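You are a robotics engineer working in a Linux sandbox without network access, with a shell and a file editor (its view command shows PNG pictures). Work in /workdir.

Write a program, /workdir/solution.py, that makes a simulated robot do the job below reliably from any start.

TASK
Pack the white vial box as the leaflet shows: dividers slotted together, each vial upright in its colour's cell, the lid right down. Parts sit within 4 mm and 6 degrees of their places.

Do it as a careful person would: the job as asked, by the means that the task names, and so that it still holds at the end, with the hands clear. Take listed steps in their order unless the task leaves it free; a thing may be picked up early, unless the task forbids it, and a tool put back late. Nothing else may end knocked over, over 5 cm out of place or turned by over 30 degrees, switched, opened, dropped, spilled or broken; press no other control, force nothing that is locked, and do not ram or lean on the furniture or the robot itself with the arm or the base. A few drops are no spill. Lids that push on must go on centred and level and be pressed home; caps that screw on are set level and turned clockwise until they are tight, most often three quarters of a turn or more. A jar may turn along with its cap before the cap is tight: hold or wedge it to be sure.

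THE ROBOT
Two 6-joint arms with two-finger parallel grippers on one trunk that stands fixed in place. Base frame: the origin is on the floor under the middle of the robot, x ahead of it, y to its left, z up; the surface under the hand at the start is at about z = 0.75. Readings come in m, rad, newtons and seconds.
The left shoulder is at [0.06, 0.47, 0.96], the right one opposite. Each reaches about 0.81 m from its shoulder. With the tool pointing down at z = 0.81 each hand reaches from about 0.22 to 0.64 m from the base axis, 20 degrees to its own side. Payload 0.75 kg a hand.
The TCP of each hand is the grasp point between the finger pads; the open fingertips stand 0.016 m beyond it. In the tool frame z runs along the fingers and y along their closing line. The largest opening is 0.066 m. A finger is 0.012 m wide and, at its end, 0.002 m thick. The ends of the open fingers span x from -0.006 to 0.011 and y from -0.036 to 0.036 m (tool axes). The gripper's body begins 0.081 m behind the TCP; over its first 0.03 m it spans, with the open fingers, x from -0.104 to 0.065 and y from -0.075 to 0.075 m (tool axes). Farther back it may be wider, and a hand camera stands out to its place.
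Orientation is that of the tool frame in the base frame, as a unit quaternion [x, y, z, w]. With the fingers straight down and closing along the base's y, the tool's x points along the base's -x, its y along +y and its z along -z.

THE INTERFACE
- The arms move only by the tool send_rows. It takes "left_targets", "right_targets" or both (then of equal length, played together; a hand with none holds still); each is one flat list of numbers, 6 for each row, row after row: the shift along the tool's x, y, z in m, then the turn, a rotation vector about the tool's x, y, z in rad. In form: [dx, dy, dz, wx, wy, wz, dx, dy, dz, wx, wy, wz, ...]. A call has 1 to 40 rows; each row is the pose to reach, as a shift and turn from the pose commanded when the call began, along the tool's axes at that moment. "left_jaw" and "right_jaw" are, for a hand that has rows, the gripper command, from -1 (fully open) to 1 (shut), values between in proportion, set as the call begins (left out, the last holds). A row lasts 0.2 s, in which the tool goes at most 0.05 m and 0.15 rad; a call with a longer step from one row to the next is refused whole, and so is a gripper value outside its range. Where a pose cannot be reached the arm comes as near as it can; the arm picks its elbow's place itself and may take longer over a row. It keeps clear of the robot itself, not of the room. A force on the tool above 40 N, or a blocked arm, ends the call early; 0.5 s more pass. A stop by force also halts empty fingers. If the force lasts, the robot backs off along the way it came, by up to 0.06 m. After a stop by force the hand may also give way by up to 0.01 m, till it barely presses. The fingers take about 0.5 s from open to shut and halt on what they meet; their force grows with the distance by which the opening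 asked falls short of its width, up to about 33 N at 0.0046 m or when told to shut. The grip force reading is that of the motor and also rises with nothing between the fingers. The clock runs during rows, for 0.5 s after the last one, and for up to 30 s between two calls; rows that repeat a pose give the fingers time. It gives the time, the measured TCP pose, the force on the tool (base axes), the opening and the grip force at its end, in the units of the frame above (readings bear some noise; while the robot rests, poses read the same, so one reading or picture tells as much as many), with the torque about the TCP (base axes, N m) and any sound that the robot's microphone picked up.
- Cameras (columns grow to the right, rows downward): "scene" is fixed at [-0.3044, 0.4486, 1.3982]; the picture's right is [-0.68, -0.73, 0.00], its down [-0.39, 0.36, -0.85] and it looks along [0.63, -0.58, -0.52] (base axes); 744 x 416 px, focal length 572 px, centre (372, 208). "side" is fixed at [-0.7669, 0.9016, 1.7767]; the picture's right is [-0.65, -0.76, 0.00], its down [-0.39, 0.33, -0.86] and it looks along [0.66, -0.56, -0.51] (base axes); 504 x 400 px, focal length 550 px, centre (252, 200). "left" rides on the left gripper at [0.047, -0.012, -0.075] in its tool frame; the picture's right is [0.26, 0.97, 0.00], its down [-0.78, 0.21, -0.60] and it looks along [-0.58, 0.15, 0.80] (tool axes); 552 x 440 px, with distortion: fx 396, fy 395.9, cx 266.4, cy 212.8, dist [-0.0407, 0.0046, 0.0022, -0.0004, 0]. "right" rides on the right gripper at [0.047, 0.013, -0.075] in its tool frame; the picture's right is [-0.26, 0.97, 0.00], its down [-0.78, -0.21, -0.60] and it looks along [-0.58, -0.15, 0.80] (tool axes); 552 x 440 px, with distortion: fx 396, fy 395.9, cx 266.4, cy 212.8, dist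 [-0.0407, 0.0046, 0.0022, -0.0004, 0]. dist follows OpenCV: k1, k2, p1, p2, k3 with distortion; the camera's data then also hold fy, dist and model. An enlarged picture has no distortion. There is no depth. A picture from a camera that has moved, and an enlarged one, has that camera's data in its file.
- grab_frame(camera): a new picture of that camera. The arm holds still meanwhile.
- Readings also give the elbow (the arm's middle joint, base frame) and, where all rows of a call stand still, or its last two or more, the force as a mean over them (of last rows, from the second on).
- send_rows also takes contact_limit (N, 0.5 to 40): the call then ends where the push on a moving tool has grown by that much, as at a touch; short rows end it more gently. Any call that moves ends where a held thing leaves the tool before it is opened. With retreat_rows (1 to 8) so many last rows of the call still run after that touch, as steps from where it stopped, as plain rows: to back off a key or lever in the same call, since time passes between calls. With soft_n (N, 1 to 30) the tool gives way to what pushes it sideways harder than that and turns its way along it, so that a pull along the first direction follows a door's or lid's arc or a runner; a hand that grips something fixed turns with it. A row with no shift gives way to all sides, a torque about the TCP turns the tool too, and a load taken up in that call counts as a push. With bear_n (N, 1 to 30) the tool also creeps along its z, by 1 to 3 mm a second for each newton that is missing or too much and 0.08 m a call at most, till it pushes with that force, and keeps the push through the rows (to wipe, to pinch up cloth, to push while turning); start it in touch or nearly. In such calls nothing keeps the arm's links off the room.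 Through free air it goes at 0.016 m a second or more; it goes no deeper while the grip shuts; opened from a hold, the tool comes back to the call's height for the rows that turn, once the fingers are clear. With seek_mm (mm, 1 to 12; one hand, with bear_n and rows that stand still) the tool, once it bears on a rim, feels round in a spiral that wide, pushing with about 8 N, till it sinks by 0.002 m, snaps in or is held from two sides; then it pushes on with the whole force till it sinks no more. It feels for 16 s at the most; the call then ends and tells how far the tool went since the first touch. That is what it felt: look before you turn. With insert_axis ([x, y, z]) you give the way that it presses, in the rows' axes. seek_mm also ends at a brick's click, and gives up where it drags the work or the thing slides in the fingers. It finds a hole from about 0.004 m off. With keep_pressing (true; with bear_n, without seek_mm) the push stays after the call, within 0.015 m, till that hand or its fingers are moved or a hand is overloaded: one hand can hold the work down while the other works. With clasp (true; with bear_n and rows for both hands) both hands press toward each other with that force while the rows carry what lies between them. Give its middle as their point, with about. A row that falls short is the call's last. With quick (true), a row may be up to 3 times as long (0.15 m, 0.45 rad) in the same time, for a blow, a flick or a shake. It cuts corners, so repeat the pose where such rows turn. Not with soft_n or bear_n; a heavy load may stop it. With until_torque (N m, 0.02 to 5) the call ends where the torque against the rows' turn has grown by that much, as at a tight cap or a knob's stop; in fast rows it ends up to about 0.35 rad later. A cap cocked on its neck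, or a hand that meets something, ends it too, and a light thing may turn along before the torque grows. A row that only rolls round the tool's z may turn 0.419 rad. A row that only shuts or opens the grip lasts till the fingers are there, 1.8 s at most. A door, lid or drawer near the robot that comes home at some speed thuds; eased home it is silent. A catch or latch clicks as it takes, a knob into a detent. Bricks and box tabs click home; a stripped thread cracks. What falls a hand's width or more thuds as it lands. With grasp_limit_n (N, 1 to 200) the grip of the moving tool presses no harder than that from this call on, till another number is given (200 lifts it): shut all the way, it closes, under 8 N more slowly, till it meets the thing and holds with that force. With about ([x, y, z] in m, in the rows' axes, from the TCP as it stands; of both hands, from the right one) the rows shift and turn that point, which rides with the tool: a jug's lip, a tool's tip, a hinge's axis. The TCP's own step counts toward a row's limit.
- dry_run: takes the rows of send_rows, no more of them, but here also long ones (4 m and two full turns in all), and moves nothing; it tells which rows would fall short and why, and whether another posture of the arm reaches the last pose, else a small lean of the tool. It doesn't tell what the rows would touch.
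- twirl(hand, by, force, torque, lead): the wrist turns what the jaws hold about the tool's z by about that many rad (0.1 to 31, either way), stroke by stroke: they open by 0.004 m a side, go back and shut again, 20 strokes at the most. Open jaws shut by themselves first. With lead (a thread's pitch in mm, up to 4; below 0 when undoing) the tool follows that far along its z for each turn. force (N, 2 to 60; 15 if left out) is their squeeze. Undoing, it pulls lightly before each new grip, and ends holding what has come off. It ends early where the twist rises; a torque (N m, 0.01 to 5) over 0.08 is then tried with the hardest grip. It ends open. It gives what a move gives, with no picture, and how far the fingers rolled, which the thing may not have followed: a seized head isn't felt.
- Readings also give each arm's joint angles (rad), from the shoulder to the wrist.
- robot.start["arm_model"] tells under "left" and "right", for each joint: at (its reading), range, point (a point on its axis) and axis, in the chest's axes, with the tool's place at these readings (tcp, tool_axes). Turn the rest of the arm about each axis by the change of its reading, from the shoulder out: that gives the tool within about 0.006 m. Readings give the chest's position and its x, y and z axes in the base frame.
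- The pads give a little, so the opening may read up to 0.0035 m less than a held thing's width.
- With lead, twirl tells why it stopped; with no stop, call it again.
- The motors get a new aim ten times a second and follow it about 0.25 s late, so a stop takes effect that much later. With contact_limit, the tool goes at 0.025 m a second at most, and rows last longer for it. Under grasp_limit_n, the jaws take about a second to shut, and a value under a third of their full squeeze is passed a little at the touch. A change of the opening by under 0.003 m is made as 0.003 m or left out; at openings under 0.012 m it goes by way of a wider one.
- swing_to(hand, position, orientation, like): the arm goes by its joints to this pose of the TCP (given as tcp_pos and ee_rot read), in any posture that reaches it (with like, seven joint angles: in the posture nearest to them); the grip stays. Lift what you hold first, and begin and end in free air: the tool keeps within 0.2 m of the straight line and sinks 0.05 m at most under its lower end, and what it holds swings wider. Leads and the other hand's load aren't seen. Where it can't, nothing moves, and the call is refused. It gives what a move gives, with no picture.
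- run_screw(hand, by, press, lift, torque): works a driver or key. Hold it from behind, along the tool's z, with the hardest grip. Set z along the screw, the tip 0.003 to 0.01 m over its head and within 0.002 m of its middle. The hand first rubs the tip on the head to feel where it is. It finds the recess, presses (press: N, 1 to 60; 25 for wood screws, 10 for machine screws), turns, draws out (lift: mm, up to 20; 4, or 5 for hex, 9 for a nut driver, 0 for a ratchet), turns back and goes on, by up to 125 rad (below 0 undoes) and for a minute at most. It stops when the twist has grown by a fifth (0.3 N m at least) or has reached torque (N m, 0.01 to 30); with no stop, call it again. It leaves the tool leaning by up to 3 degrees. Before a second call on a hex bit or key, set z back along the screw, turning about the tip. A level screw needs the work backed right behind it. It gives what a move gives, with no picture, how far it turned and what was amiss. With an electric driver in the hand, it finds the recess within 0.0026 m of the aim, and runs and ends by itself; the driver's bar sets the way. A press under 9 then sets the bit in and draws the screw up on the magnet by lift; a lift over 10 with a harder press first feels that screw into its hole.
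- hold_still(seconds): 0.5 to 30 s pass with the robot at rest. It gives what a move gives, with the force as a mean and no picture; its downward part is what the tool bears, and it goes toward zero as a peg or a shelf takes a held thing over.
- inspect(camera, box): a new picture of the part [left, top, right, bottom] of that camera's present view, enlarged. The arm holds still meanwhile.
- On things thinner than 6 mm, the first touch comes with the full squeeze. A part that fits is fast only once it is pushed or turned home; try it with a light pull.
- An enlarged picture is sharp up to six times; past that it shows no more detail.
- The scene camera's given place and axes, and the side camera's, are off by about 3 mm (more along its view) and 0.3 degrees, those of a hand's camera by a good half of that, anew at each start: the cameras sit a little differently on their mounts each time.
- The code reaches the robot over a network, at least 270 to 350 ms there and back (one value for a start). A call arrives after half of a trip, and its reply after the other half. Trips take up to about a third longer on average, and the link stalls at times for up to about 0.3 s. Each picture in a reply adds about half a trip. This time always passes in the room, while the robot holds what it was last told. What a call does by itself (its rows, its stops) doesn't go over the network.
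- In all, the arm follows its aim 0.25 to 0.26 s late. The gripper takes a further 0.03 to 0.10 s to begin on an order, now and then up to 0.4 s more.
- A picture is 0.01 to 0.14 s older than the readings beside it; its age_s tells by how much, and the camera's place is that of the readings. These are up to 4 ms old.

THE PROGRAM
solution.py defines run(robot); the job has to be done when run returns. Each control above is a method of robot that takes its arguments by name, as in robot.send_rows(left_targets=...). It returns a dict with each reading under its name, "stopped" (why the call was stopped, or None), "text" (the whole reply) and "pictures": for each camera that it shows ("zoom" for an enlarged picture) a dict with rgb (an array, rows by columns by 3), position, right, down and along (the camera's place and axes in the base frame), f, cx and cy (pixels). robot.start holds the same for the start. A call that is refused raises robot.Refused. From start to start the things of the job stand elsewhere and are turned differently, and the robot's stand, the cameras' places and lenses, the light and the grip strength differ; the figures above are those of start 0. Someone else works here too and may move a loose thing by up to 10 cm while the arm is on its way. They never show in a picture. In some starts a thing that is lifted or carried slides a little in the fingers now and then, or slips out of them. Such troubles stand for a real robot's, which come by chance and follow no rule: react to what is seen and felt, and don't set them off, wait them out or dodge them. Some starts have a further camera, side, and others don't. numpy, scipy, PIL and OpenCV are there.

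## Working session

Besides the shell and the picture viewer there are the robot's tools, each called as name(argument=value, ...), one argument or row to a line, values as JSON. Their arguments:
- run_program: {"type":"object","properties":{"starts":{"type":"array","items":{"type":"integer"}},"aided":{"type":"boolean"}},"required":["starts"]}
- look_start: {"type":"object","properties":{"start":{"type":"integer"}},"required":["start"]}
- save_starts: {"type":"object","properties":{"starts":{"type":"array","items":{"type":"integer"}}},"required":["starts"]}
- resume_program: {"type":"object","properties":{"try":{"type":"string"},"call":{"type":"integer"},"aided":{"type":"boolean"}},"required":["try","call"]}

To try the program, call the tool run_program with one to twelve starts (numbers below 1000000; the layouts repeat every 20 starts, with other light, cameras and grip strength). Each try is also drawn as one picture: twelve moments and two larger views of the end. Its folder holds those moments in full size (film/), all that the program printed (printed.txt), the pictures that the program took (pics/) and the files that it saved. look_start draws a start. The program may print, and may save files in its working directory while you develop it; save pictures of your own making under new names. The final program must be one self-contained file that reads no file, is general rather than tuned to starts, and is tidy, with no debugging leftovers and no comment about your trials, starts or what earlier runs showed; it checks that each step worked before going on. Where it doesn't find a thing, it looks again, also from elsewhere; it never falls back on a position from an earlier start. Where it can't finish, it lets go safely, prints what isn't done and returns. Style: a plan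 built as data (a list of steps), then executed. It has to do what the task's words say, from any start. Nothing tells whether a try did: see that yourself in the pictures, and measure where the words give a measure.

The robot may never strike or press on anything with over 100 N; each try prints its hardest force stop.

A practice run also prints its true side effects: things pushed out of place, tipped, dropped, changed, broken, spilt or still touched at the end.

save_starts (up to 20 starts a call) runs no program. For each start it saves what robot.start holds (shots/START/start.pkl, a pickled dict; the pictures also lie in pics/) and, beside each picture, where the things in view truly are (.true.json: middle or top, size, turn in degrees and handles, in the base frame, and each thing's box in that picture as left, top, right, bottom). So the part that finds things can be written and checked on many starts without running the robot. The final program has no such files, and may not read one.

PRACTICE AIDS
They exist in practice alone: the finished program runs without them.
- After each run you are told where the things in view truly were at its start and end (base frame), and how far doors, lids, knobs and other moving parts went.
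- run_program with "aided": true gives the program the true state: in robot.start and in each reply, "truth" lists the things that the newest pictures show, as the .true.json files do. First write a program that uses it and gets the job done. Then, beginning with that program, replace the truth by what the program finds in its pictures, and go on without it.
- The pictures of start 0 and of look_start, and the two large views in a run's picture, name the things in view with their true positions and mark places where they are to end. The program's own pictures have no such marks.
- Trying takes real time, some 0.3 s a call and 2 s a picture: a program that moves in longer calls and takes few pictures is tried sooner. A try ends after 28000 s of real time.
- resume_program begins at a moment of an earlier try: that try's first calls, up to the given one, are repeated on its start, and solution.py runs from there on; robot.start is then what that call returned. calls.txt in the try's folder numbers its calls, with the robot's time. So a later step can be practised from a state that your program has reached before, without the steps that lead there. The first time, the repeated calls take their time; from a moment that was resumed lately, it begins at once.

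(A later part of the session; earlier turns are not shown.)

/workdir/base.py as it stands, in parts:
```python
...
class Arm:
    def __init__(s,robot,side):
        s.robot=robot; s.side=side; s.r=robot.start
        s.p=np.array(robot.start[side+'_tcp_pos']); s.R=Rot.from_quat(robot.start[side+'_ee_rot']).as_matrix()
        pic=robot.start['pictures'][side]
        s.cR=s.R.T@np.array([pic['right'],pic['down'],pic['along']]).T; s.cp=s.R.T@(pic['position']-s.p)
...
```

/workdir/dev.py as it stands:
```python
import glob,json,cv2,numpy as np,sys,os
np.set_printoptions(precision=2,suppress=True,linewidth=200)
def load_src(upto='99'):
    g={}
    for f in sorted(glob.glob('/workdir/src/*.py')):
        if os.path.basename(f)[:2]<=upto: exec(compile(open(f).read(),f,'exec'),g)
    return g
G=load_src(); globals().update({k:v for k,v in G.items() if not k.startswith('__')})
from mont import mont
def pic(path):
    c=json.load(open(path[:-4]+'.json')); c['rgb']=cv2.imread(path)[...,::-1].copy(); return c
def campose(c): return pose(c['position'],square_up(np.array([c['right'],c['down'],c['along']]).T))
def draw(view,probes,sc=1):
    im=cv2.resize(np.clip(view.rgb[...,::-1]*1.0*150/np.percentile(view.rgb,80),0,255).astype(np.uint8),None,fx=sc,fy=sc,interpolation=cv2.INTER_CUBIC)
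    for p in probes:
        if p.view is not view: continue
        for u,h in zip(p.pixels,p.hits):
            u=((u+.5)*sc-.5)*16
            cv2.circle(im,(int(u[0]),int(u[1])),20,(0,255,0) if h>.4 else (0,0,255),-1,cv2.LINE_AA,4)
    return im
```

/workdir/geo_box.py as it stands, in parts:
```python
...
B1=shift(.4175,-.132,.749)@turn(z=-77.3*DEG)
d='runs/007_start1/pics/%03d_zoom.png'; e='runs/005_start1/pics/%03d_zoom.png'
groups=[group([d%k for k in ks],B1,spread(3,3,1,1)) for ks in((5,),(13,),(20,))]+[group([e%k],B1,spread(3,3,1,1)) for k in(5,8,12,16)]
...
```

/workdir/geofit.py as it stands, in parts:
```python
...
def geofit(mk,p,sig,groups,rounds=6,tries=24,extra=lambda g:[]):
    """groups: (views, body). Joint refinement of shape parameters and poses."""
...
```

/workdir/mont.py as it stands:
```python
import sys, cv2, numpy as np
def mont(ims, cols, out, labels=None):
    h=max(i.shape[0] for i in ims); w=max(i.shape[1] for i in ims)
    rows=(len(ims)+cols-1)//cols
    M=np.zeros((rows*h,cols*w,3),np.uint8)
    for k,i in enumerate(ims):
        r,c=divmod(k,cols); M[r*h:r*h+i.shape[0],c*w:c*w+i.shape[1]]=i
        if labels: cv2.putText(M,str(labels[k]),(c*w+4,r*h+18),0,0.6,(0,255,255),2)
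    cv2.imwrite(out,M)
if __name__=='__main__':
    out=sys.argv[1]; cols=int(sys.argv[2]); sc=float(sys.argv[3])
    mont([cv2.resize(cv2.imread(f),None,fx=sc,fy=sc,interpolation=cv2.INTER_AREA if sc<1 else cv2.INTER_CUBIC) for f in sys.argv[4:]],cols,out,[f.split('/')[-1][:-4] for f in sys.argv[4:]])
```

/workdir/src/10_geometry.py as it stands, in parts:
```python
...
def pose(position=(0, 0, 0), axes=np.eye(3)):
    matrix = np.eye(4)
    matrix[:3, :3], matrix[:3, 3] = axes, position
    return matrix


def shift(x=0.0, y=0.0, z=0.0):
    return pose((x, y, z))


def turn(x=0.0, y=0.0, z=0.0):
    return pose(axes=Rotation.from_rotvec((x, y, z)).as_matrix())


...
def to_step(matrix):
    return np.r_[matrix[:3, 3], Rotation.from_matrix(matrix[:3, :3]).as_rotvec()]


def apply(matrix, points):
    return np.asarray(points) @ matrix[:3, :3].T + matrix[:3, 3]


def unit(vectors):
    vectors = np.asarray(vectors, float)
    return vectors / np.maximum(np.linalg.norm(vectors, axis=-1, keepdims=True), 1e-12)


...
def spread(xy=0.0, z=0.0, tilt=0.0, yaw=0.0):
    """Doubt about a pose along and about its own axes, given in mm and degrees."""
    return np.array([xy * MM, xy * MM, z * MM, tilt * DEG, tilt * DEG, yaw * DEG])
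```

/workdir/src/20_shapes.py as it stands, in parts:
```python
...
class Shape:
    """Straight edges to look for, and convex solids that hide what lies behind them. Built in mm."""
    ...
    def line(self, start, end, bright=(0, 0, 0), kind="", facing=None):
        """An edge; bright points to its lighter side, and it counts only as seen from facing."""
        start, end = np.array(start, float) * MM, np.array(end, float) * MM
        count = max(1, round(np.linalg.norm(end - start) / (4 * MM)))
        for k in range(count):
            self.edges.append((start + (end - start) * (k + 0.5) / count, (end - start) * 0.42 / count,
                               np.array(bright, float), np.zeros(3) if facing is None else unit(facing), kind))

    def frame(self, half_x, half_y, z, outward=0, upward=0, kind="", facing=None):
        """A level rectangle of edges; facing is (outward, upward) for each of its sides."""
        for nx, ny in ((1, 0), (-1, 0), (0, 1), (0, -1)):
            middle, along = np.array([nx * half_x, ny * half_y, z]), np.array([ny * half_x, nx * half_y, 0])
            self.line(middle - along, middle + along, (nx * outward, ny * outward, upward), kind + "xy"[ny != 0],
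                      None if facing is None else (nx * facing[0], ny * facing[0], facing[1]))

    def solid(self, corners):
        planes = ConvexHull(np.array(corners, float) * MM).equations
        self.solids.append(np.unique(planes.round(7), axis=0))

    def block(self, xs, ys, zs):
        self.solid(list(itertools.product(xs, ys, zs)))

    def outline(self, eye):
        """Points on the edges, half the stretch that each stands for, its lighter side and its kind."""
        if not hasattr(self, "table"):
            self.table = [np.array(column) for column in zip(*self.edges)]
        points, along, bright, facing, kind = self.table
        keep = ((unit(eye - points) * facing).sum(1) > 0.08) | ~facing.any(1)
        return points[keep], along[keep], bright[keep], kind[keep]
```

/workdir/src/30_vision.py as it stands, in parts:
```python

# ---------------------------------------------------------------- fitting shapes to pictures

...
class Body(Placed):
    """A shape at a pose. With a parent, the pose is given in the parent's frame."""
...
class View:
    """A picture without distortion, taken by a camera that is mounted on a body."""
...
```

View /workdir/v/a.png

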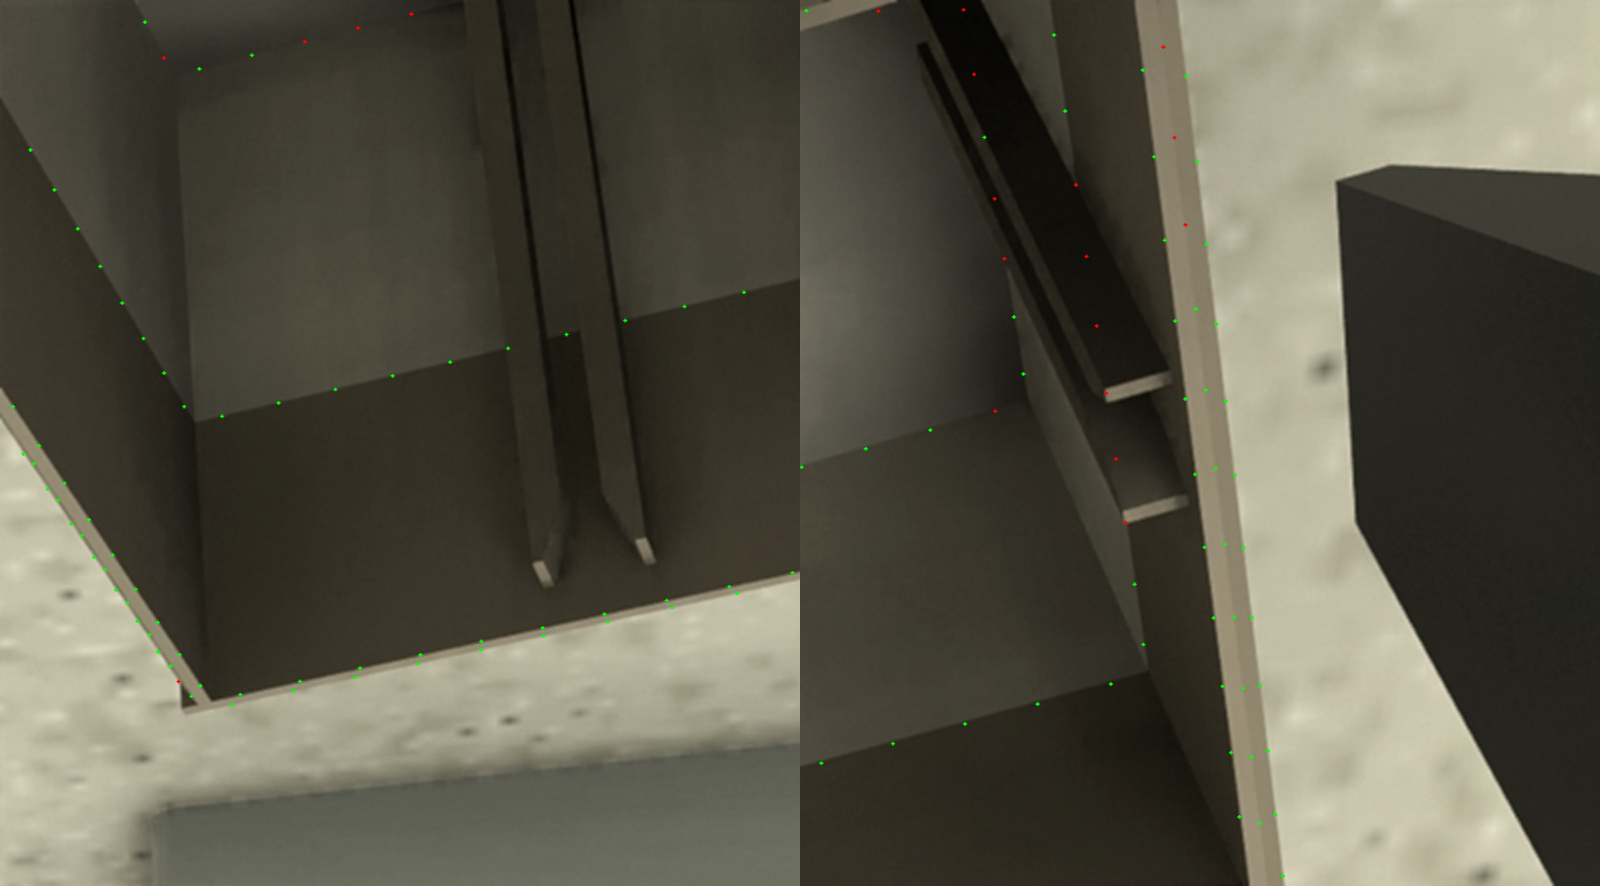

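```bash
cd /workdir
sed -i 's/.sum(1) > 0.08) | ~facing/.sum(1) > 0) | ~facing/' src/20_shapes.py
cat > geo2.py <<'E'
from dev import *
from geofit import geofit
def plate(s,outline,x0=0,y0=0,z0=0,t=1,tag=''):
    for k,((xa,za),(xb,zb)) in enumerate(zip(outline,outline[1:]+outline[:1])):
        for y in(-t,t):
            s.line((xa+x0,y+y0,za+z0),(xb+x0,y+y0,zb+z0),kind=tag+str(k))
def long_(p):
    s=Shape(); L,H,c=p['L'],p['H'],p['c']
    o=[(L,0),(L,H-c),(L-c,H)]
    for x in(p['pitch'],0,-p['pitch']):
        o+=[(x+p['w']+p['m'],H),(x+p['w'],H-p['md']),(x+p['w'],p['d']),(x-p['w'],p['d']),(x-p['w'],H-p['md']),(x-p['w']-p['m'],H)]
    o+=[(-L+c,H),(-L,H-c),(-L,0)]
    plate(s,o,t=p['t']); t=p['t']
    s.block((-L,L),(-t,t),(0,p['d']))
    for a,b in((-L,-p['pitch']-p['w']),(-p['pitch']+p['w'],-p['w']),(p['w'],p['pitch']-p['w']),(p['pitch']+p['w'],L)): s.block((a,b),(-t,t),(0,H-p['md'])); s.block((a+p['m'],b-p['m']),(-t,t),(0,H))
    rails(s,p); return s
def rails(s,p):
    for a in(1,-1):
        s.block((-p['rx'],p['rx']),(a*p['r0'],a*p['r1']),(0,p['rh']))
        s.line((-p['rx'],a*p['r0'],p['rh']),(p['rx'],a*p['r0'],p['rh']),kind='r0')
        s.line((-p['rx'],a*p['r1'],p['rh']),(p['rx'],a*p['r1'],p['rh']),kind='r1')
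        s.line((-p['rx'],a*p['r1'],0),(p['rx'],a*p['r1'],0),kind='rb')
        for b in(1,-1):
            s.line((b*p['rx'],a*p['r1'],0),(b*p['rx'],a*p['r1'],p['rh']),kind='rv'); s.line((b*p['rx'],a*p['r0'],0),(b*p['rx'],a*p['r0'],p['rh']),kind='rv')
def short(p):
    s=Shape(); L,H,c,t=p['L'],p['H'],p['c'],p['t']
    o=[(L,0),(L,H-c),(L-c,H),(-L+c,H),(-L,H-c),(-L,0),(-p['w'],0),(-p['w'],p['d']),(p['w'],p['d']),(p['w'],0)]
    plate(s,o,t=t); s.block((-L,L),(-t,t),(p['d'],H-c));s.block((-L+c,L-c),(-t,t),(p['d'],H)); s.block((-L,-p['w']),(-t,t),(0,H-c)); s.block((L,p['w']),(-t,t),(0,H-c))
    rails(s,p); return s
def lid(p):
    s=Shape(); x,y,H=p['x'],p['y'],p['H']
    s.frame(x,y,H,kind='top'); s.frame(x,y,0,kind='bot'); s.block((-x,x),(-y,y),(0,H))
    for a in(1,-1):
        for b in(1,-1): s.line((a*x,b*y,0),(a*x,b*y,H),kind='v')
    s.frame(p['lx']+p['lw'],p['ly']+p['lw'],H+.1,1,kind='lo'); s.frame(p['lx']-p['lw'],p['ly']-p['lw'],H+.1,-1,kind='li')
    return s
class V(Shape):
    def __init__(s,p):
        super().__init__(); s.p=p; a=np.linspace(0,2*np.pi,24,endpoint=False)
        for prof in([(p['R'],1),(p['R'],p['sh']),(8,p['sh']+6)],[(p['r'],p['c0']),(p['r'],p['c1']),(p['rt'],78)]):
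            s.solid([(r*np.cos(t),r*np.sin(t),z) for r,z in prof for t in a])
    def outline(s,eye):
        p=s.p; o=[]
        for r,z,br,k in((p['rd'],78.05,-1,'disc'),(p['rt'],78,0,'top'),(p['r'],p['c1'],0,'c1'),(p['r'],p['c0'],0,'c0'),(p['R'],p['l0'],0,'l0'),(p['R'],p['l1'],0,'l1'),(p['R'],p['b'],0,'b')):
            for t in np.linspace(0,2*np.pi,24,endpoint=False):
                n=np.array([np.cos(t),np.sin(t),0]); o.append(((n*r+[0,0,z])*MM,np.cross(UP,n)*r*MM*.08,n*br,k))
        az=np.arctan2(eye[1],eye[0]); D=np.hypot(*eye[:2])/MM
        for r,zs,k in((p['R'],np.arange(5,58,4),'side'),(p['r'],(72,75),'cs')):
            for sg in(1,-1):
                t=az+sg*np.arccos(min(1,r/D)); n=np.array([np.cos(t),np.sin(t),0])
                for z in zs: o.append(((n*r+[0,0,z])*MM,UP*1.5*MM,n*0,k))
        return [np.array(c) for c in zip(*o)]
def run(mk,p,sig,items):
    gs=[]
    for f,pl,db in items:
        c=pic(f); v=View(c,Body(None,campose(c)),np.eye(4)); b=Body(mk(p),pl,db); fit([v],[b],100);fit([v],[b],100); b.doubt=np.minimum(b.doubt,spread(1,1,.5,.5)); gs.append(([v],b))
    for k in range(3): p,pr=geofit(mk,p,sig,gs)
    for (v,b),it in zip(gs,items): print(to_step(inv(it[1])@b.place)/spread(1,1,1,1))
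    return [draw(v[0],pr)[:420,:744] for v,b in gs]
def at(x,y,z,yaw): return shift(x,y,z)@turn(z=yaw*DEG)
a='runs/005_start1/pics/%03d_zoom.png';b='runs/006_start16/pics/%03d_zoom.png';c='runs/006_start13/pics/%03d_zoom.png'
db=spread(4,3,1.5,1); ds=spread(4,3,.5,.5)
import io,contextlib
ims=[]
ims+=run(long_,dict(L=52.5,H=50,c=1.5,pitch=27,w=1.4,m=3,md=3.5,d=25,t=1,rx=30,r0=1.5,r1=6,rh=14),dict(H=.3,c=.4,pitch=.2,w=.2,m=.5,md=.5,d=.6,t=.1,rx=1.5,r0=.3,r1=.7,rh=.5),[(a%20,at(.365,-.327,.755,-69),db),(b%6,at(.308,-.22,.755,-97),ds)])
ims+=run(short,dict(L=25.5,H=50,c=1.5,w=1.4,d=25,t=1,rx=15,r0=1.5,r1=6,rh=14),dict(H=.3,c=.4,w=.2,d=.6,t=.1,rx=1,r0=.3,r1=.7,rh=.5),[(a%23,at(.312,-.369,.755,-69),db),(b%7,at(.241,-.233,.755,-97),ds),(c%7,at(.303,-.348,.755,-84),ds)])[:2]
ims+=run(lid,dict(x=58,y=31,H=51,lx=44,ly=20,lw=.3),dict(y=.2,H=.3,lx=1.5,ly=1,lw=.1),[(a%27,at(.473,-.292,.755,-18),db),(b%8,at(.434,-.291,.754,98),spread(4,3,4,1)),(c%8,at(.506,-.373,.754,118),spread(4,3,4,1))])[:2]
ims+=run(V,dict(R=11,r=10.2,rt=9.5,rd=4,c0=69.5,c1=77.3,l0=19,l1=55,b=1.5,sh=60),dict(R=.1,r=.2,rt=.3,rd=.2,c0=.6,c1=.3,l0=1.5,l1=1.5,b=.5),[(b%9,at(.229,.015,.75,0),spread(4,3,.01,0)),(c%9,at(.317,-.092,.75,0),spread(4,3,.01,0)),(c%5,at(.317,-.092,.75,0),spread(4,3,.01,0))])[:2]
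mont(ims,2,'v/a.png')
E
time python3 geo2.py | grep -v "^{'0'" | cut -c1-330
```

```text
{'L': 52.5, 'H': 50.17, 'c': 1.52, 'pitch': 27.0, 'w': 1.41, 'm': 2.41, 'md': 3.0, 'd': 24.59, 't': 1.08, 'rx': 29.93, 'r0': 1.5, 'r1': 6.31, 'rh': 13.33} support 0.807
{'L': 52.5, 'H': 50.2, 'c': 1.52, 'pitch': 27.0, 'w': 1.42, 'm': 2.36, 'md': 2.96, 'd': 24.58, 't': 1.09, 'rx': 29.94, 'r0': 1.48, 'r1': 6.29, 'rh': 13.31} support 0.805
{'L': 52.5, 'H': 50.22, 'c': 1.52, 'pitch': 27.0, 'w': 1.42, 'm': 2.35, 'md': 2.95, 'd': 24.59, 't': 1.09, 'rx': 29.94, 'r0': 1.48, 'r1': 6.29, 'rh': 13.31} support 0.806
[ 4.29 -3.96 -1.34 -0.85 -0.88 -0.72]
[ 3.18  6.78 -3.4  -0.01 -0.07  0.35]
{'L': 25.5, 'H': 50.03, 'c': 1.52, 'w': 1.38, 'd': 25.17, 't': 1.06, 'rx': 15.86, 'r0': 1.63, 'r1': 6.38, 'rh': 13.27} support 0.757
{'L': 25.5, 'H': 49.98, 'c': 1.52, 'w': 1.37, 'd': 25.24, 't': 1.06, 'rx': 15.87, 'r0': 1.67, 'r1': 6.42, 'rh': 13.25} support 0.754
{'L': 25.5, 'H': 49.97, 'c': 1.52, 'w': 1.37, 'd': 25.23, 't': 1.06, 'rx': 15.87, 'r0': 1.67, 'r1': 6.43, 'rh': 13.24} support 0.755
[-0.4  -4.92 -0.66 -1.02 -0.33 -0.42]
[ 2.81  6.1  -4.21 -0.12 -0.2   0.45]
[-2.01 -3.01  3.14  0.01 -0.18  0.21]
{'x': 58.0, 'y': 30.92, 'H': 51.09, 'lx': 44.03, 'ly': 20.06, 'lw': 0.37} support 0.871
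{'botx': 0.74, 'boty': 0.91, 'lix': 0.99, 'liy': 0.95, 'lox': 0.93, 'loy': 0.9, 'topx': 0.75, 'topy': 0.83, 'v': 0.83}
{'x': 58.0, 'y': 30.91, 'H': 51.12, 'lx': 44.03, 'ly': 20.05, 'lw': 0.38} support 0.872
{'botx': 0.75, 'boty': 0.91, 'lix': 0.99, 'liy': 0.95, 'lox': 0.94, 'loy': 0.9, 'topx': 0.75, 'topy': 0.83, 'v': 0.83}
{'x': 58.0, 'y': 30.9, 'H': 51.13, 'lx': 44.03, 'ly': 20.05, 'lw': 0.38} support 0.874
{'botx': 0.75, 'boty': 0.91, 'lix': 0.99, 'liy': 0.95, 'lox': 0.96, 'loy': 0.9, 'topx': 0.75, 'topy': 0.83, 'v': 0.83}
[-4.31 -1.12  0.04 -0.49  1.04 -0.12]
[-3.69 -2.06 -5.06  4.63 -1.27  0.35]
[ 7.62  0.76 -1.9   4.33 -1.76  0.43]
{'R': 11.21, 'r': 10.28, 'rt': 9.5, 'rd': 4.02, 'c0': 69.55, 'c1': 77.12, 'l0': 19.48, 'l1': 55.7, 'b': 1.57, 'sh': 60.0} support 0.791
{'b': 0.52, 'c0': 0.71, 'c1': 0.86, 'cs': 0.81, 'disc': 0.93, 'l0': 0.89, 'l1': 0.87, 'side': 0.7, 'top': 0.75}
{'R': 11.25, 'r': 10.28, 'rt': 9.5, 'rd': 4.02, 'c0': 69.55, 'c1': 77.11, 'l0': 19.54, 'l1': 55.75, 'b': 1.68, 'sh': 60.0} support 0.795
{'b': 0.53, 'c0': 0.71, 'c1': 0.86, 'cs': 0.86, 'disc': 0.91, 'l0': 0.92, 'l1': 0.87, 'side': 0.71, 'top': 0.76}
{'R': 11.26, 'r': 10.28, 'rt': 9.5, 'rd': 4.02, 'c0': 69.55, 'c1': 77.11, 'l0': 19.56, 'l1': 55.77, 'b': 1.71, 'sh': 60.0} support 0.796
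{'b': 0.54, 'c0': 0.72, 'c1': 0.86, 'cs': 0.9, 'disc': 0.9, 'l0': 0.92, 'l1': 0.88, 'side': 0.71, 'top': 0.76}
[ 6.79 -4.16 -3.06 -0.   -0.    0.  ]
[-3.61  8.54 -2.53  0.    0.    0.  ]
[-3.79  7.03 -1.4   0.    0.    0.  ]
real	0m16.538s
user	0m24.674s
sys	0m0.431s
```

View /workdir/v/a.png

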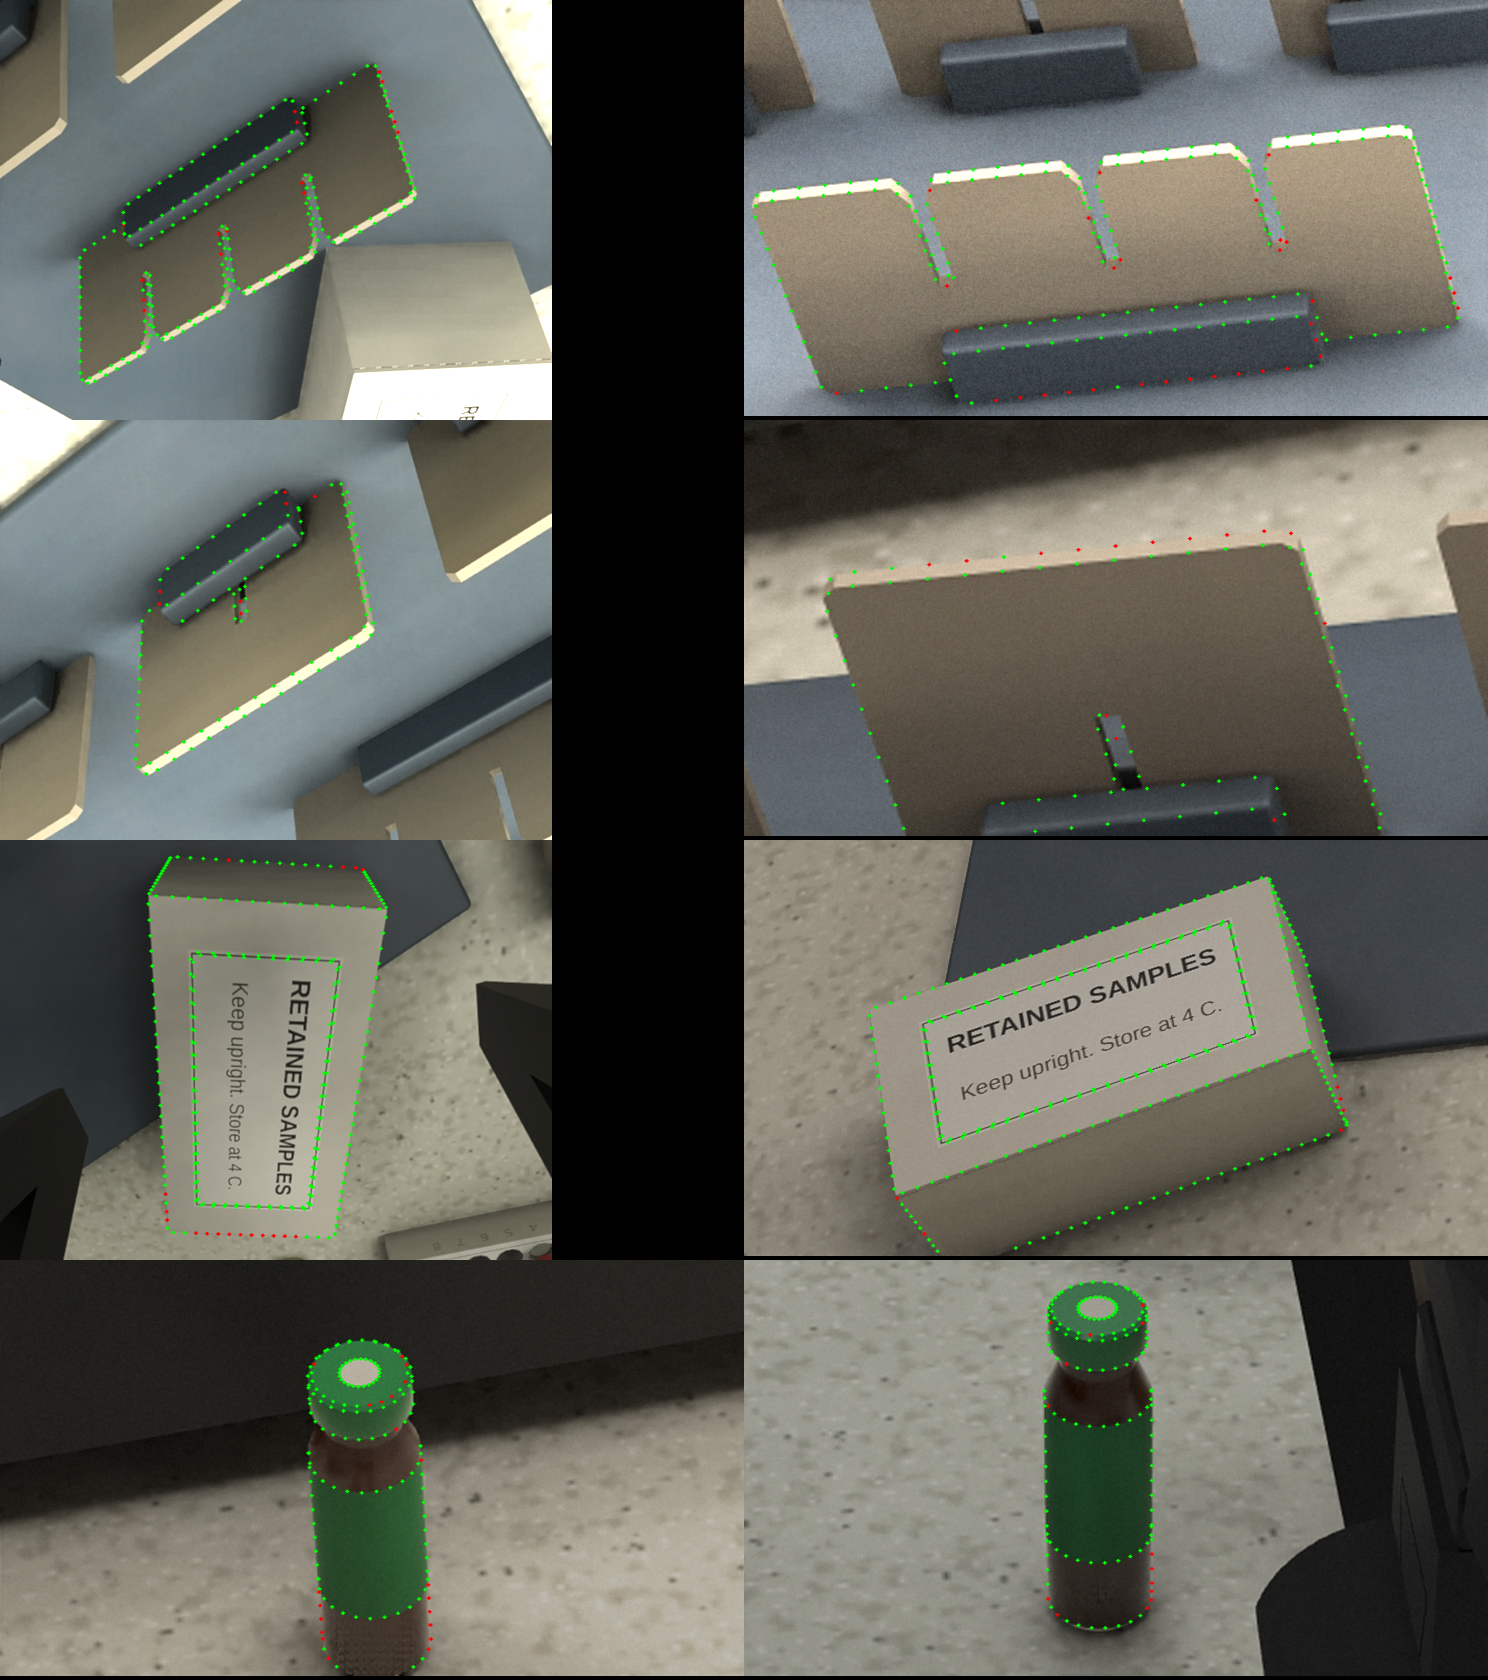

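```bash
cd /workdir
cat > t.py <<'E'
from dev import *
d='runs/007_start1/pics/%03d_zoom.png'
ims=[]
for k in (26,29,31,34,36):
    c=pic(d%k); im=np.clip((c['rgb'][...,::-1]/255.)**.55*300,0,255).astype(np.uint8).copy()
    for x in range(0,552,50): cv2.line(im,(x,0),(x,8),(0,0,255)); cv2.putText(im,str(x),(x,20),0,.35,(0,0,255))
    for y in range(0,440,50): cv2.line(im,(0,y),(8,y),(0,0,255)); cv2.putText(im,str(y),(10,y+4),0,.35,(0,0,255))
    ims.append(im)
    print({a:b for a,b in c.items() if a in('f','cx','cy')},c['rgb'].shape)
    g=c['rgb'].mean(2).astype(np.float32); m=(g<85).astype(np.uint8)
    m=cv2.morphologyEx(m,cv2.MORPH_OPEN,np.ones((3,3)))
    for cn in cv2.findContours(m,cv2.RETR_EXTERNAL,cv2.CHAIN_APPROX_NONE)[0]:
        if cv2.contourArea(cn)>5000: print(k,cv2.approxPolyDP(cn,2.0,True)[:,0].tolist())
mont(ims[:4],2,'v/a.png')
import pickle
s=pickle.load(open('shots/1/start.pkl','rb'))
for h in('left','right'):
    T=pose(s[h+'_tcp_pos'],Rotation.from_quat(s[h+'_ee_rot']).as_matrix()); print(np.round(inv(T)@campose(s['pictures'][h]),4).tolist())
E
python3 t.py
```

```text
{'f': 382.8, 'cx': 265.6, 'cy': 215.4} (443, 552, 3)
26 [[175, 157], [168, 154], [145, 154], [141, 161], [132, 159], [0, 229], [0, 335], [38, 334], [0, 408], [0, 442], [100, 442], [120, 348], [163, 379], [292, 338], [255, 292], [251, 293], [250, 297], [245, 296], [245, 300], [258, 299], [254, 305], [255, 310], [249, 314], [258, 321], [183, 347], [189, 333], [194, 328], [200, 328], [203, 317], [211, 313], [209, 309], [168, 324], [163, 349], [152, 340], [154, 330], [123, 341], [121, 339], [124, 333], [256, 286], [259, 271], [279, 296], [282, 296], [260, 264], [253, 262], [129, 312], [127, 310], [135, 273], [149, 268], [153, 258], [153, 244], [163, 232], [181, 173]]
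26 [[394, 94], [394, 132], [441, 220], [440, 233], [442, 226], [445, 227], [487, 304], [398, 318], [393, 321], [489, 307], [551, 418], [551, 100], [528, 97], [551, 90], [551, 85], [497, 98]]
{'f': 382.8, 'cx': 265.6, 'cy': 215.4} (443, 552, 3)
29 [[165, 152], [148, 157], [8, 236], [0, 234], [0, 359], [25, 352], [48, 327], [59, 328], [69, 334], [39, 397], [26, 442], [137, 442], [147, 377], [150, 372], [164, 380], [291, 339], [257, 294], [240, 299], [240, 303], [252, 303], [245, 310], [248, 313], [245, 324], [249, 326], [184, 348], [188, 345], [188, 339], [194, 338], [196, 332], [203, 335], [200, 332], [210, 328], [206, 321], [207, 317], [214, 313], [213, 309], [164, 327], [166, 337], [163, 349], [154, 344], [158, 322], [248, 289], [254, 290], [258, 277], [261, 277], [290, 309], [257, 263], [161, 299], [162, 289], [167, 285], [233, 260], [236, 245], [252, 245], [253, 239], [258, 237], [259, 224], [236, 230], [235, 233], [222, 236], [168, 261], [167, 253], [180, 171]]
29 [[358, 103], [363, 142], [438, 300], [441, 315], [445, 316], [504, 442], [551, 442], [551, 276], [541, 267], [551, 265], [551, 119], [481, 110], [549, 92], [551, 86], [461, 109]]
{'f': 382.8, 'cx': 265.6, 'cy': 215.4} (443, 552, 3)
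31 [[195, 144], [171, 156], [162, 153], [145, 155], [138, 165], [141, 173], [21, 243], [0, 233], [0, 368], [79, 343], [88, 334], [93, 344], [101, 342], [79, 391], [66, 442], [179, 442], [183, 438], [180, 435], [185, 378], [188, 372], [292, 339], [256, 293], [231, 302], [232, 305], [239, 305], [241, 310], [238, 311], [238, 318], [224, 327], [227, 332], [225, 334], [213, 323], [218, 320], [217, 314], [224, 306], [193, 314], [196, 308], [214, 305], [230, 296], [233, 298], [254, 291], [258, 286], [280, 313], [291, 320], [290, 325], [295, 326], [294, 312], [258, 263], [243, 267], [237, 265], [233, 271], [222, 271], [216, 278], [197, 284], [198, 276], [204, 271], [240, 259], [242, 253], [246, 256], [256, 251], [259, 230], [262, 227], [260, 224], [253, 224], [236, 229], [234, 233], [231, 230], [212, 242], [201, 242], [208, 175]]
31 [[551, 86], [446, 112], [441, 116], [439, 125], [335, 111], [323, 112], [329, 148], [396, 319], [351, 326], [349, 329], [394, 322], [399, 325], [444, 442], [551, 442], [551, 143], [467, 131], [451, 126], [455, 119], [465, 120], [470, 114], [517, 105], [524, 100], [549, 97]]
{'f': 382.8, 'cx': 265.6, 'cy': 215.4} (443, 552, 3)
34 [[227, 137], [221, 137], [177, 164], [165, 155], [144, 158], [138, 166], [138, 170], [143, 166], [144, 168], [130, 194], [34, 254], [30, 254], [0, 234], [1, 240], [27, 257], [24, 258], [0, 243], [0, 442], [223, 442], [223, 428], [229, 426], [223, 421], [227, 361], [291, 340], [256, 295], [238, 301], [249, 306], [249, 311], [243, 312], [245, 318], [241, 319], [246, 327], [239, 326], [240, 330], [230, 332], [231, 298], [239, 293], [254, 290], [258, 276], [269, 287], [272, 295], [275, 295], [285, 308], [289, 307], [257, 264], [233, 271], [235, 240], [244, 240], [257, 234], [259, 225], [238, 232], [235, 229], [238, 168]]
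34 [[551, 87], [441, 115], [438, 150], [296, 119], [289, 120], [297, 156], [388, 442], [551, 442], [551, 145], [524, 152], [513, 146], [503, 146], [501, 156], [488, 161], [456, 155], [441, 149], [444, 125], [450, 118], [551, 93]]
{'f': 382.8, 'cx': 265.6, 'cy': 215.4} (443, 552, 3)
36 [[551, 87], [442, 115], [440, 167], [403, 178], [256, 128], [180, 179], [180, 170], [170, 158], [147, 158], [147, 164], [121, 219], [76, 252], [36, 257], [0, 234], [2, 239], [29, 257], [0, 261], [0, 442], [271, 442], [271, 347], [276, 344], [280, 347], [295, 395], [298, 442], [551, 442], [551, 249], [529, 211], [503, 180], [519, 167], [522, 153], [518, 148], [508, 145], [498, 160], [485, 167], [470, 163], [442, 166], [443, 124], [449, 116], [551, 91]]
[[0.2553, -0.7751, -0.578, 0.0478], [0.9669, 0.205, 0.152, -0.0115], [0.0007, -0.5977, 0.8017, -0.0762], [0.0, 0.0, 0.0, 1.0]]
[[-0.2592, -0.7745, -0.5771, 0.0484], [0.9658, -0.2082, -0.1544, 0.0131], [-0.0005, -0.5974, 0.802, -0.0753], [0.0, 0.0, 0.0, 1.0]]
```

View /workdir/v/a.png

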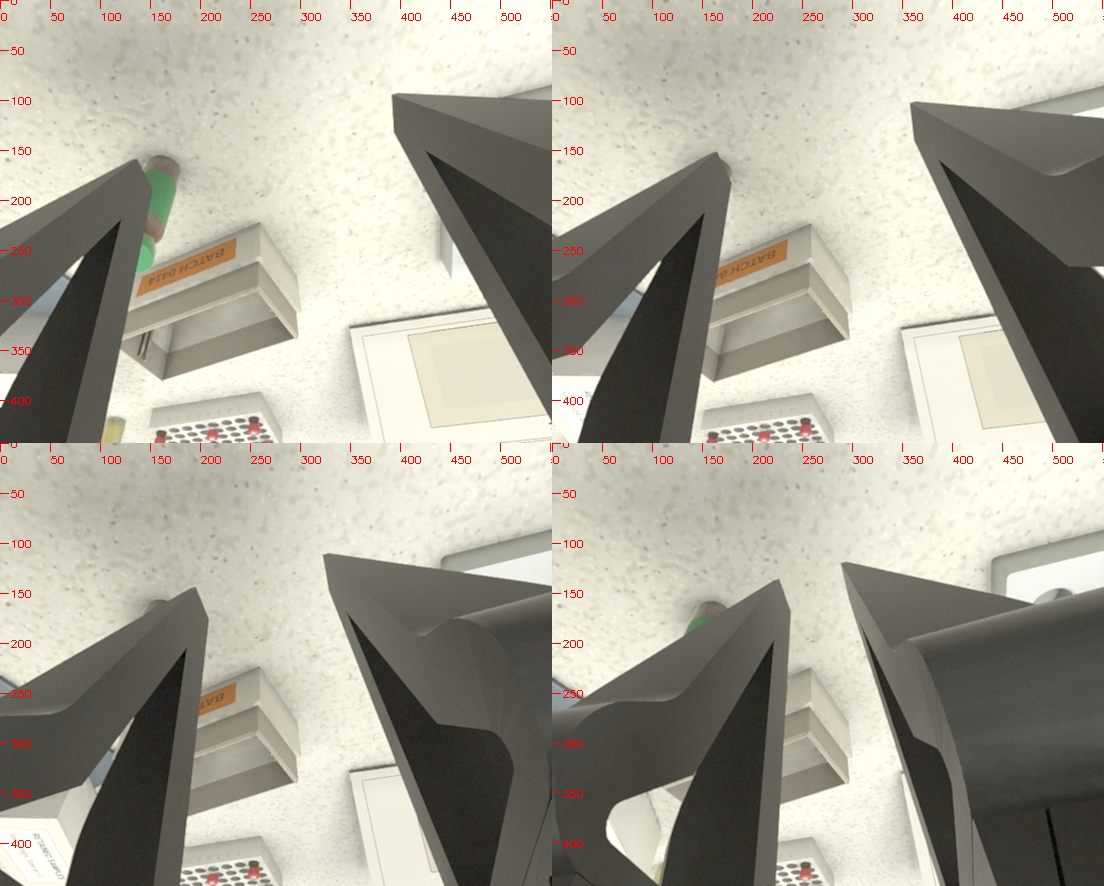

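```bash
cd /workdir; cat > t.py <<'E'
from dev import *
from scipy.optimize import least_squares
M=np.array([[-0.2592, -0.7745, -0.5771, 0.0484], [0.9658, -0.2082, -0.1544, 0.0131], [-0.0005, -0.5974, 0.802, -0.0753], [0.0, 0.0, 0.0, 1.0]])
def px(P): l=apply(inv(M),np.array(P)/1000); return l[:2]/l[2]*382.8+[265.1,214.9]
gs=[66,49.5,33,16.5]
def pt(us,s,gs=gs):
    r=least_squares(lambda x:np.concatenate([px((x[0],x[1]+s*g/2,x[2]))-u for g,u in zip(gs,us)]),[0,0,10]); print(r.x,abs(r.fun).max())
pt([(393,94),(358,103),(323,112),(289,120)],1); pt([(394,132),(363,142),(329,148),(297,156)],1)
pt([(136,158),(165,152),(195,144),(227,137)],-1); pt([(152,188),(180,182),(208,175),(238,168)],-1)
def ln(segs,s):
    def f(x):
        o=[]
        for g,(a,b) in zip(gs,segs):
            A=px((x[0],x[1]+s*g/2,16));B=px((x[2],x[3]+s*g/2,-20)); n=unit(B-A)@[[0,1],[-1,0]]
            o+=[(a-A)@n,(b-A)@n]
        return np.r_[o,.5*(x[1]-s*y0),.5*(x[3]-s*y1)*w]
    r=least_squares(f,[5,s*2,10,s*10]); print(r.x,abs(r.fun).max())
y0,y1,w=1.5,0,0
ln([((398,93),(551,100)),((362,102),(551,119)),((327,110),(551,143)),((293,119),(490,161))],1)
ln([((132,159),(0,229)),((161,153),(0,241)),((191,145),(21,243)),((221,137),(34,254))],-1)
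y0,y1,w=0,0,1
ln([((394,132),(551,418)),((363,142),(504,442)),((329,148),(444,442)),((297,156),(388,442))],1)
ln([((152,188),(100,442)),((180,182),(137,442)),((208,175),(179,442)),((238,168),(223,442))],-1)
print('knuckle'); pt([(456,175),(356,197),(258,218)],1,[33,16.5,0]); pt([(55,270),(118,256),(140,242)],-1,[33,16.5,0][:2])
E
python3 t.py
```

```text
[11.16  0.94 12.68] 0.40245898794330515
[ 0.96  0.81 13.11] 1.427199628839162
[10.95  1.34 13.12] 1.0891834618857104
[ 1.27  1.22 13.69] 0.4350618273122677
[10.28  1.13 17.24 17.98] 0.4060263436290296
[  9.8   -1.03  17.84 -14.51] 0.8617836424377677
[  2.26   0.44 -10.71   4.09] 2.0457344676284803
[  2.03   1.42 -10.39  -2.03] 1.1356033316698655
knuckle
[ 29.14   7.4  -48.75] 1.9587364891175412
[ 23.67  -2.8  -42.8 ] 0.3357881365403159
```

```bash
cd /workdir; cat > geo3.py <<'E'
from dev import *
from geofit import geofit
import pickle
def fingers(p,gap=66):
    s=Shape(); g=gap/2
    for a in(1,-1):
        def sec(z):
            k=(p['zt']-z)/35; xa=p['xa']+k*p['da']; xb=p['xb']+k*p['db']; t=p['t']+k*p['dt']
            return [(xa,a*g,z),(xb,a*g,z),(xb,a*(g+t),z),(xa,a*(g+t),z)]
        tip,top=sec(p['zt']),sec(-12)
        s.solid(tip+sec(-60))
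        s.line(tip[0],tip[1],(0,-a,0),'tip'); s.line(tip[0],top[0],(-1,0,0),'far'); s.line(tip[2],top[2],(0,a,1),'near'); s.line(tip[1],tip[2],(0,0,1),'end')
    return s
p=dict(zt=13.5,xa=1,xb=11,t=2.2,da=-12,db=7.5,dt=14.5)
def undist(c):
    K=np.array([[c['f'],0,c['cx']-.5],[0,c['fy'],c['cy']-.5],[0,0,1]]); K2=K.copy(); K2[1,1]=K2[0,0]
    return {**c,'rgb':cv2.undistort(c['rgb'],K,np.array(c['dist']),None,K2)}
if __name__=='__main__':
    gs=[]
    for i in range(20):
        s=pickle.load(open(f'shots/{i}/start.pkl','rb'))
        for h in('left','right'):
            T=pose(s[h+'_tcp_pos'],Rotation.from_quat(s[h+'_ee_rot']).as_matrix()); c=s['pictures'][h]
            v=View(undist(c),Body(None,inv(T)@campose(c)),np.eye(4)); b=Body(fingers(p),np.eye(4),spread(2,2.5,.15,.15)); fit([v],[b]); gs.append(([v],b))
    for it in range(2):
        for g in gs: g[1].doubt=spread(.5,.5,.02,.02)
        for k in range(0,40,14): p,pr=geofit(fingers,p,dict(xa=.3,t=.3,da=.7,db=.7,dt=.7),gs[k:k+14],rounds=4,tries=4)
        for v,b in gs: b.shape=fingers(p); b.doubt=spread(1,1,.05,.05); fit(v,[b])
    S=np.array([to_step(b.place)/spread(1,1,1,1) for _,b in gs]); 
    print(np.median(S[::2],0),S[::2].std(0),np.median(S[1::2],0),S[1::2].std(0),np.round([b.support for _,b in gs],2),np.mean([b.error for _,b in gs],0)/spread(1,1,1,1))
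    mont([draw(v[0],pr) for v,b in gs[28:32]],4,'v/a.png')
E
python3 geo3.py | grep -v "^{'end"
```

```text
{'zt': 13.5, 'xa': 0.95, 'xb': 11.0, 't': 2.1, 'da': -9.88, 'db': 7.2, 'dt': 14.56} support 0.559
{'zt': 13.5, 'xa': 0.75, 'xb': 11.0, 't': 1.93, 'da': -8.51, 'db': 7.08, 'dt': 14.67} support 0.579
{'zt': 13.5, 'xa': 0.92, 'xb': 11.0, 't': 1.85, 'da': -7.36, 'db': 7.07, 'dt': 14.94} support 0.667
{'zt': 13.5, 'xa': 0.74, 'xb': 11.0, 't': 1.49, 'da': -7.29, 'db': 7.23, 'dt': 14.49} support 0.68
{'zt': 13.5, 'xa': 0.83, 'xb': 11.0, 't': 1.41, 'da': -7.29, 'db': 7.17, 'dt': 14.52} support 0.675
{'zt': 13.5, 'xa': 0.94, 'xb': 11.0, 't': 1.45, 'da': -6.99, 'db': 7.14, 'dt': 14.77} support 0.707
[-2.28  0.16  0.19 -0.01  0.02  0.02] [1.43 1.32 1.16 0.02 0.01 0.05] [-1.98  1.09  1.34  0.    0.01 -0.02] [1.37 1.26 0.99 0.01 0.01 0.03] [0.8  0.74 0.78 0.81 0.72 0.45 0.77 0.79 0.54 0.8  0.73 0.79 0.75 0.83 0.81 0.81 0.86 0.24 0.74 0.85 0.75 0.86 0.75 0.76 0.77 0.73 0.46 0.75 0.81 0.4  0.84 0.85 0.48 0.5  0.82 0.85 0.72 0.77 0.83
 0.79] [0.17 0.15 0.48 0.05 0.05 0.05]
```

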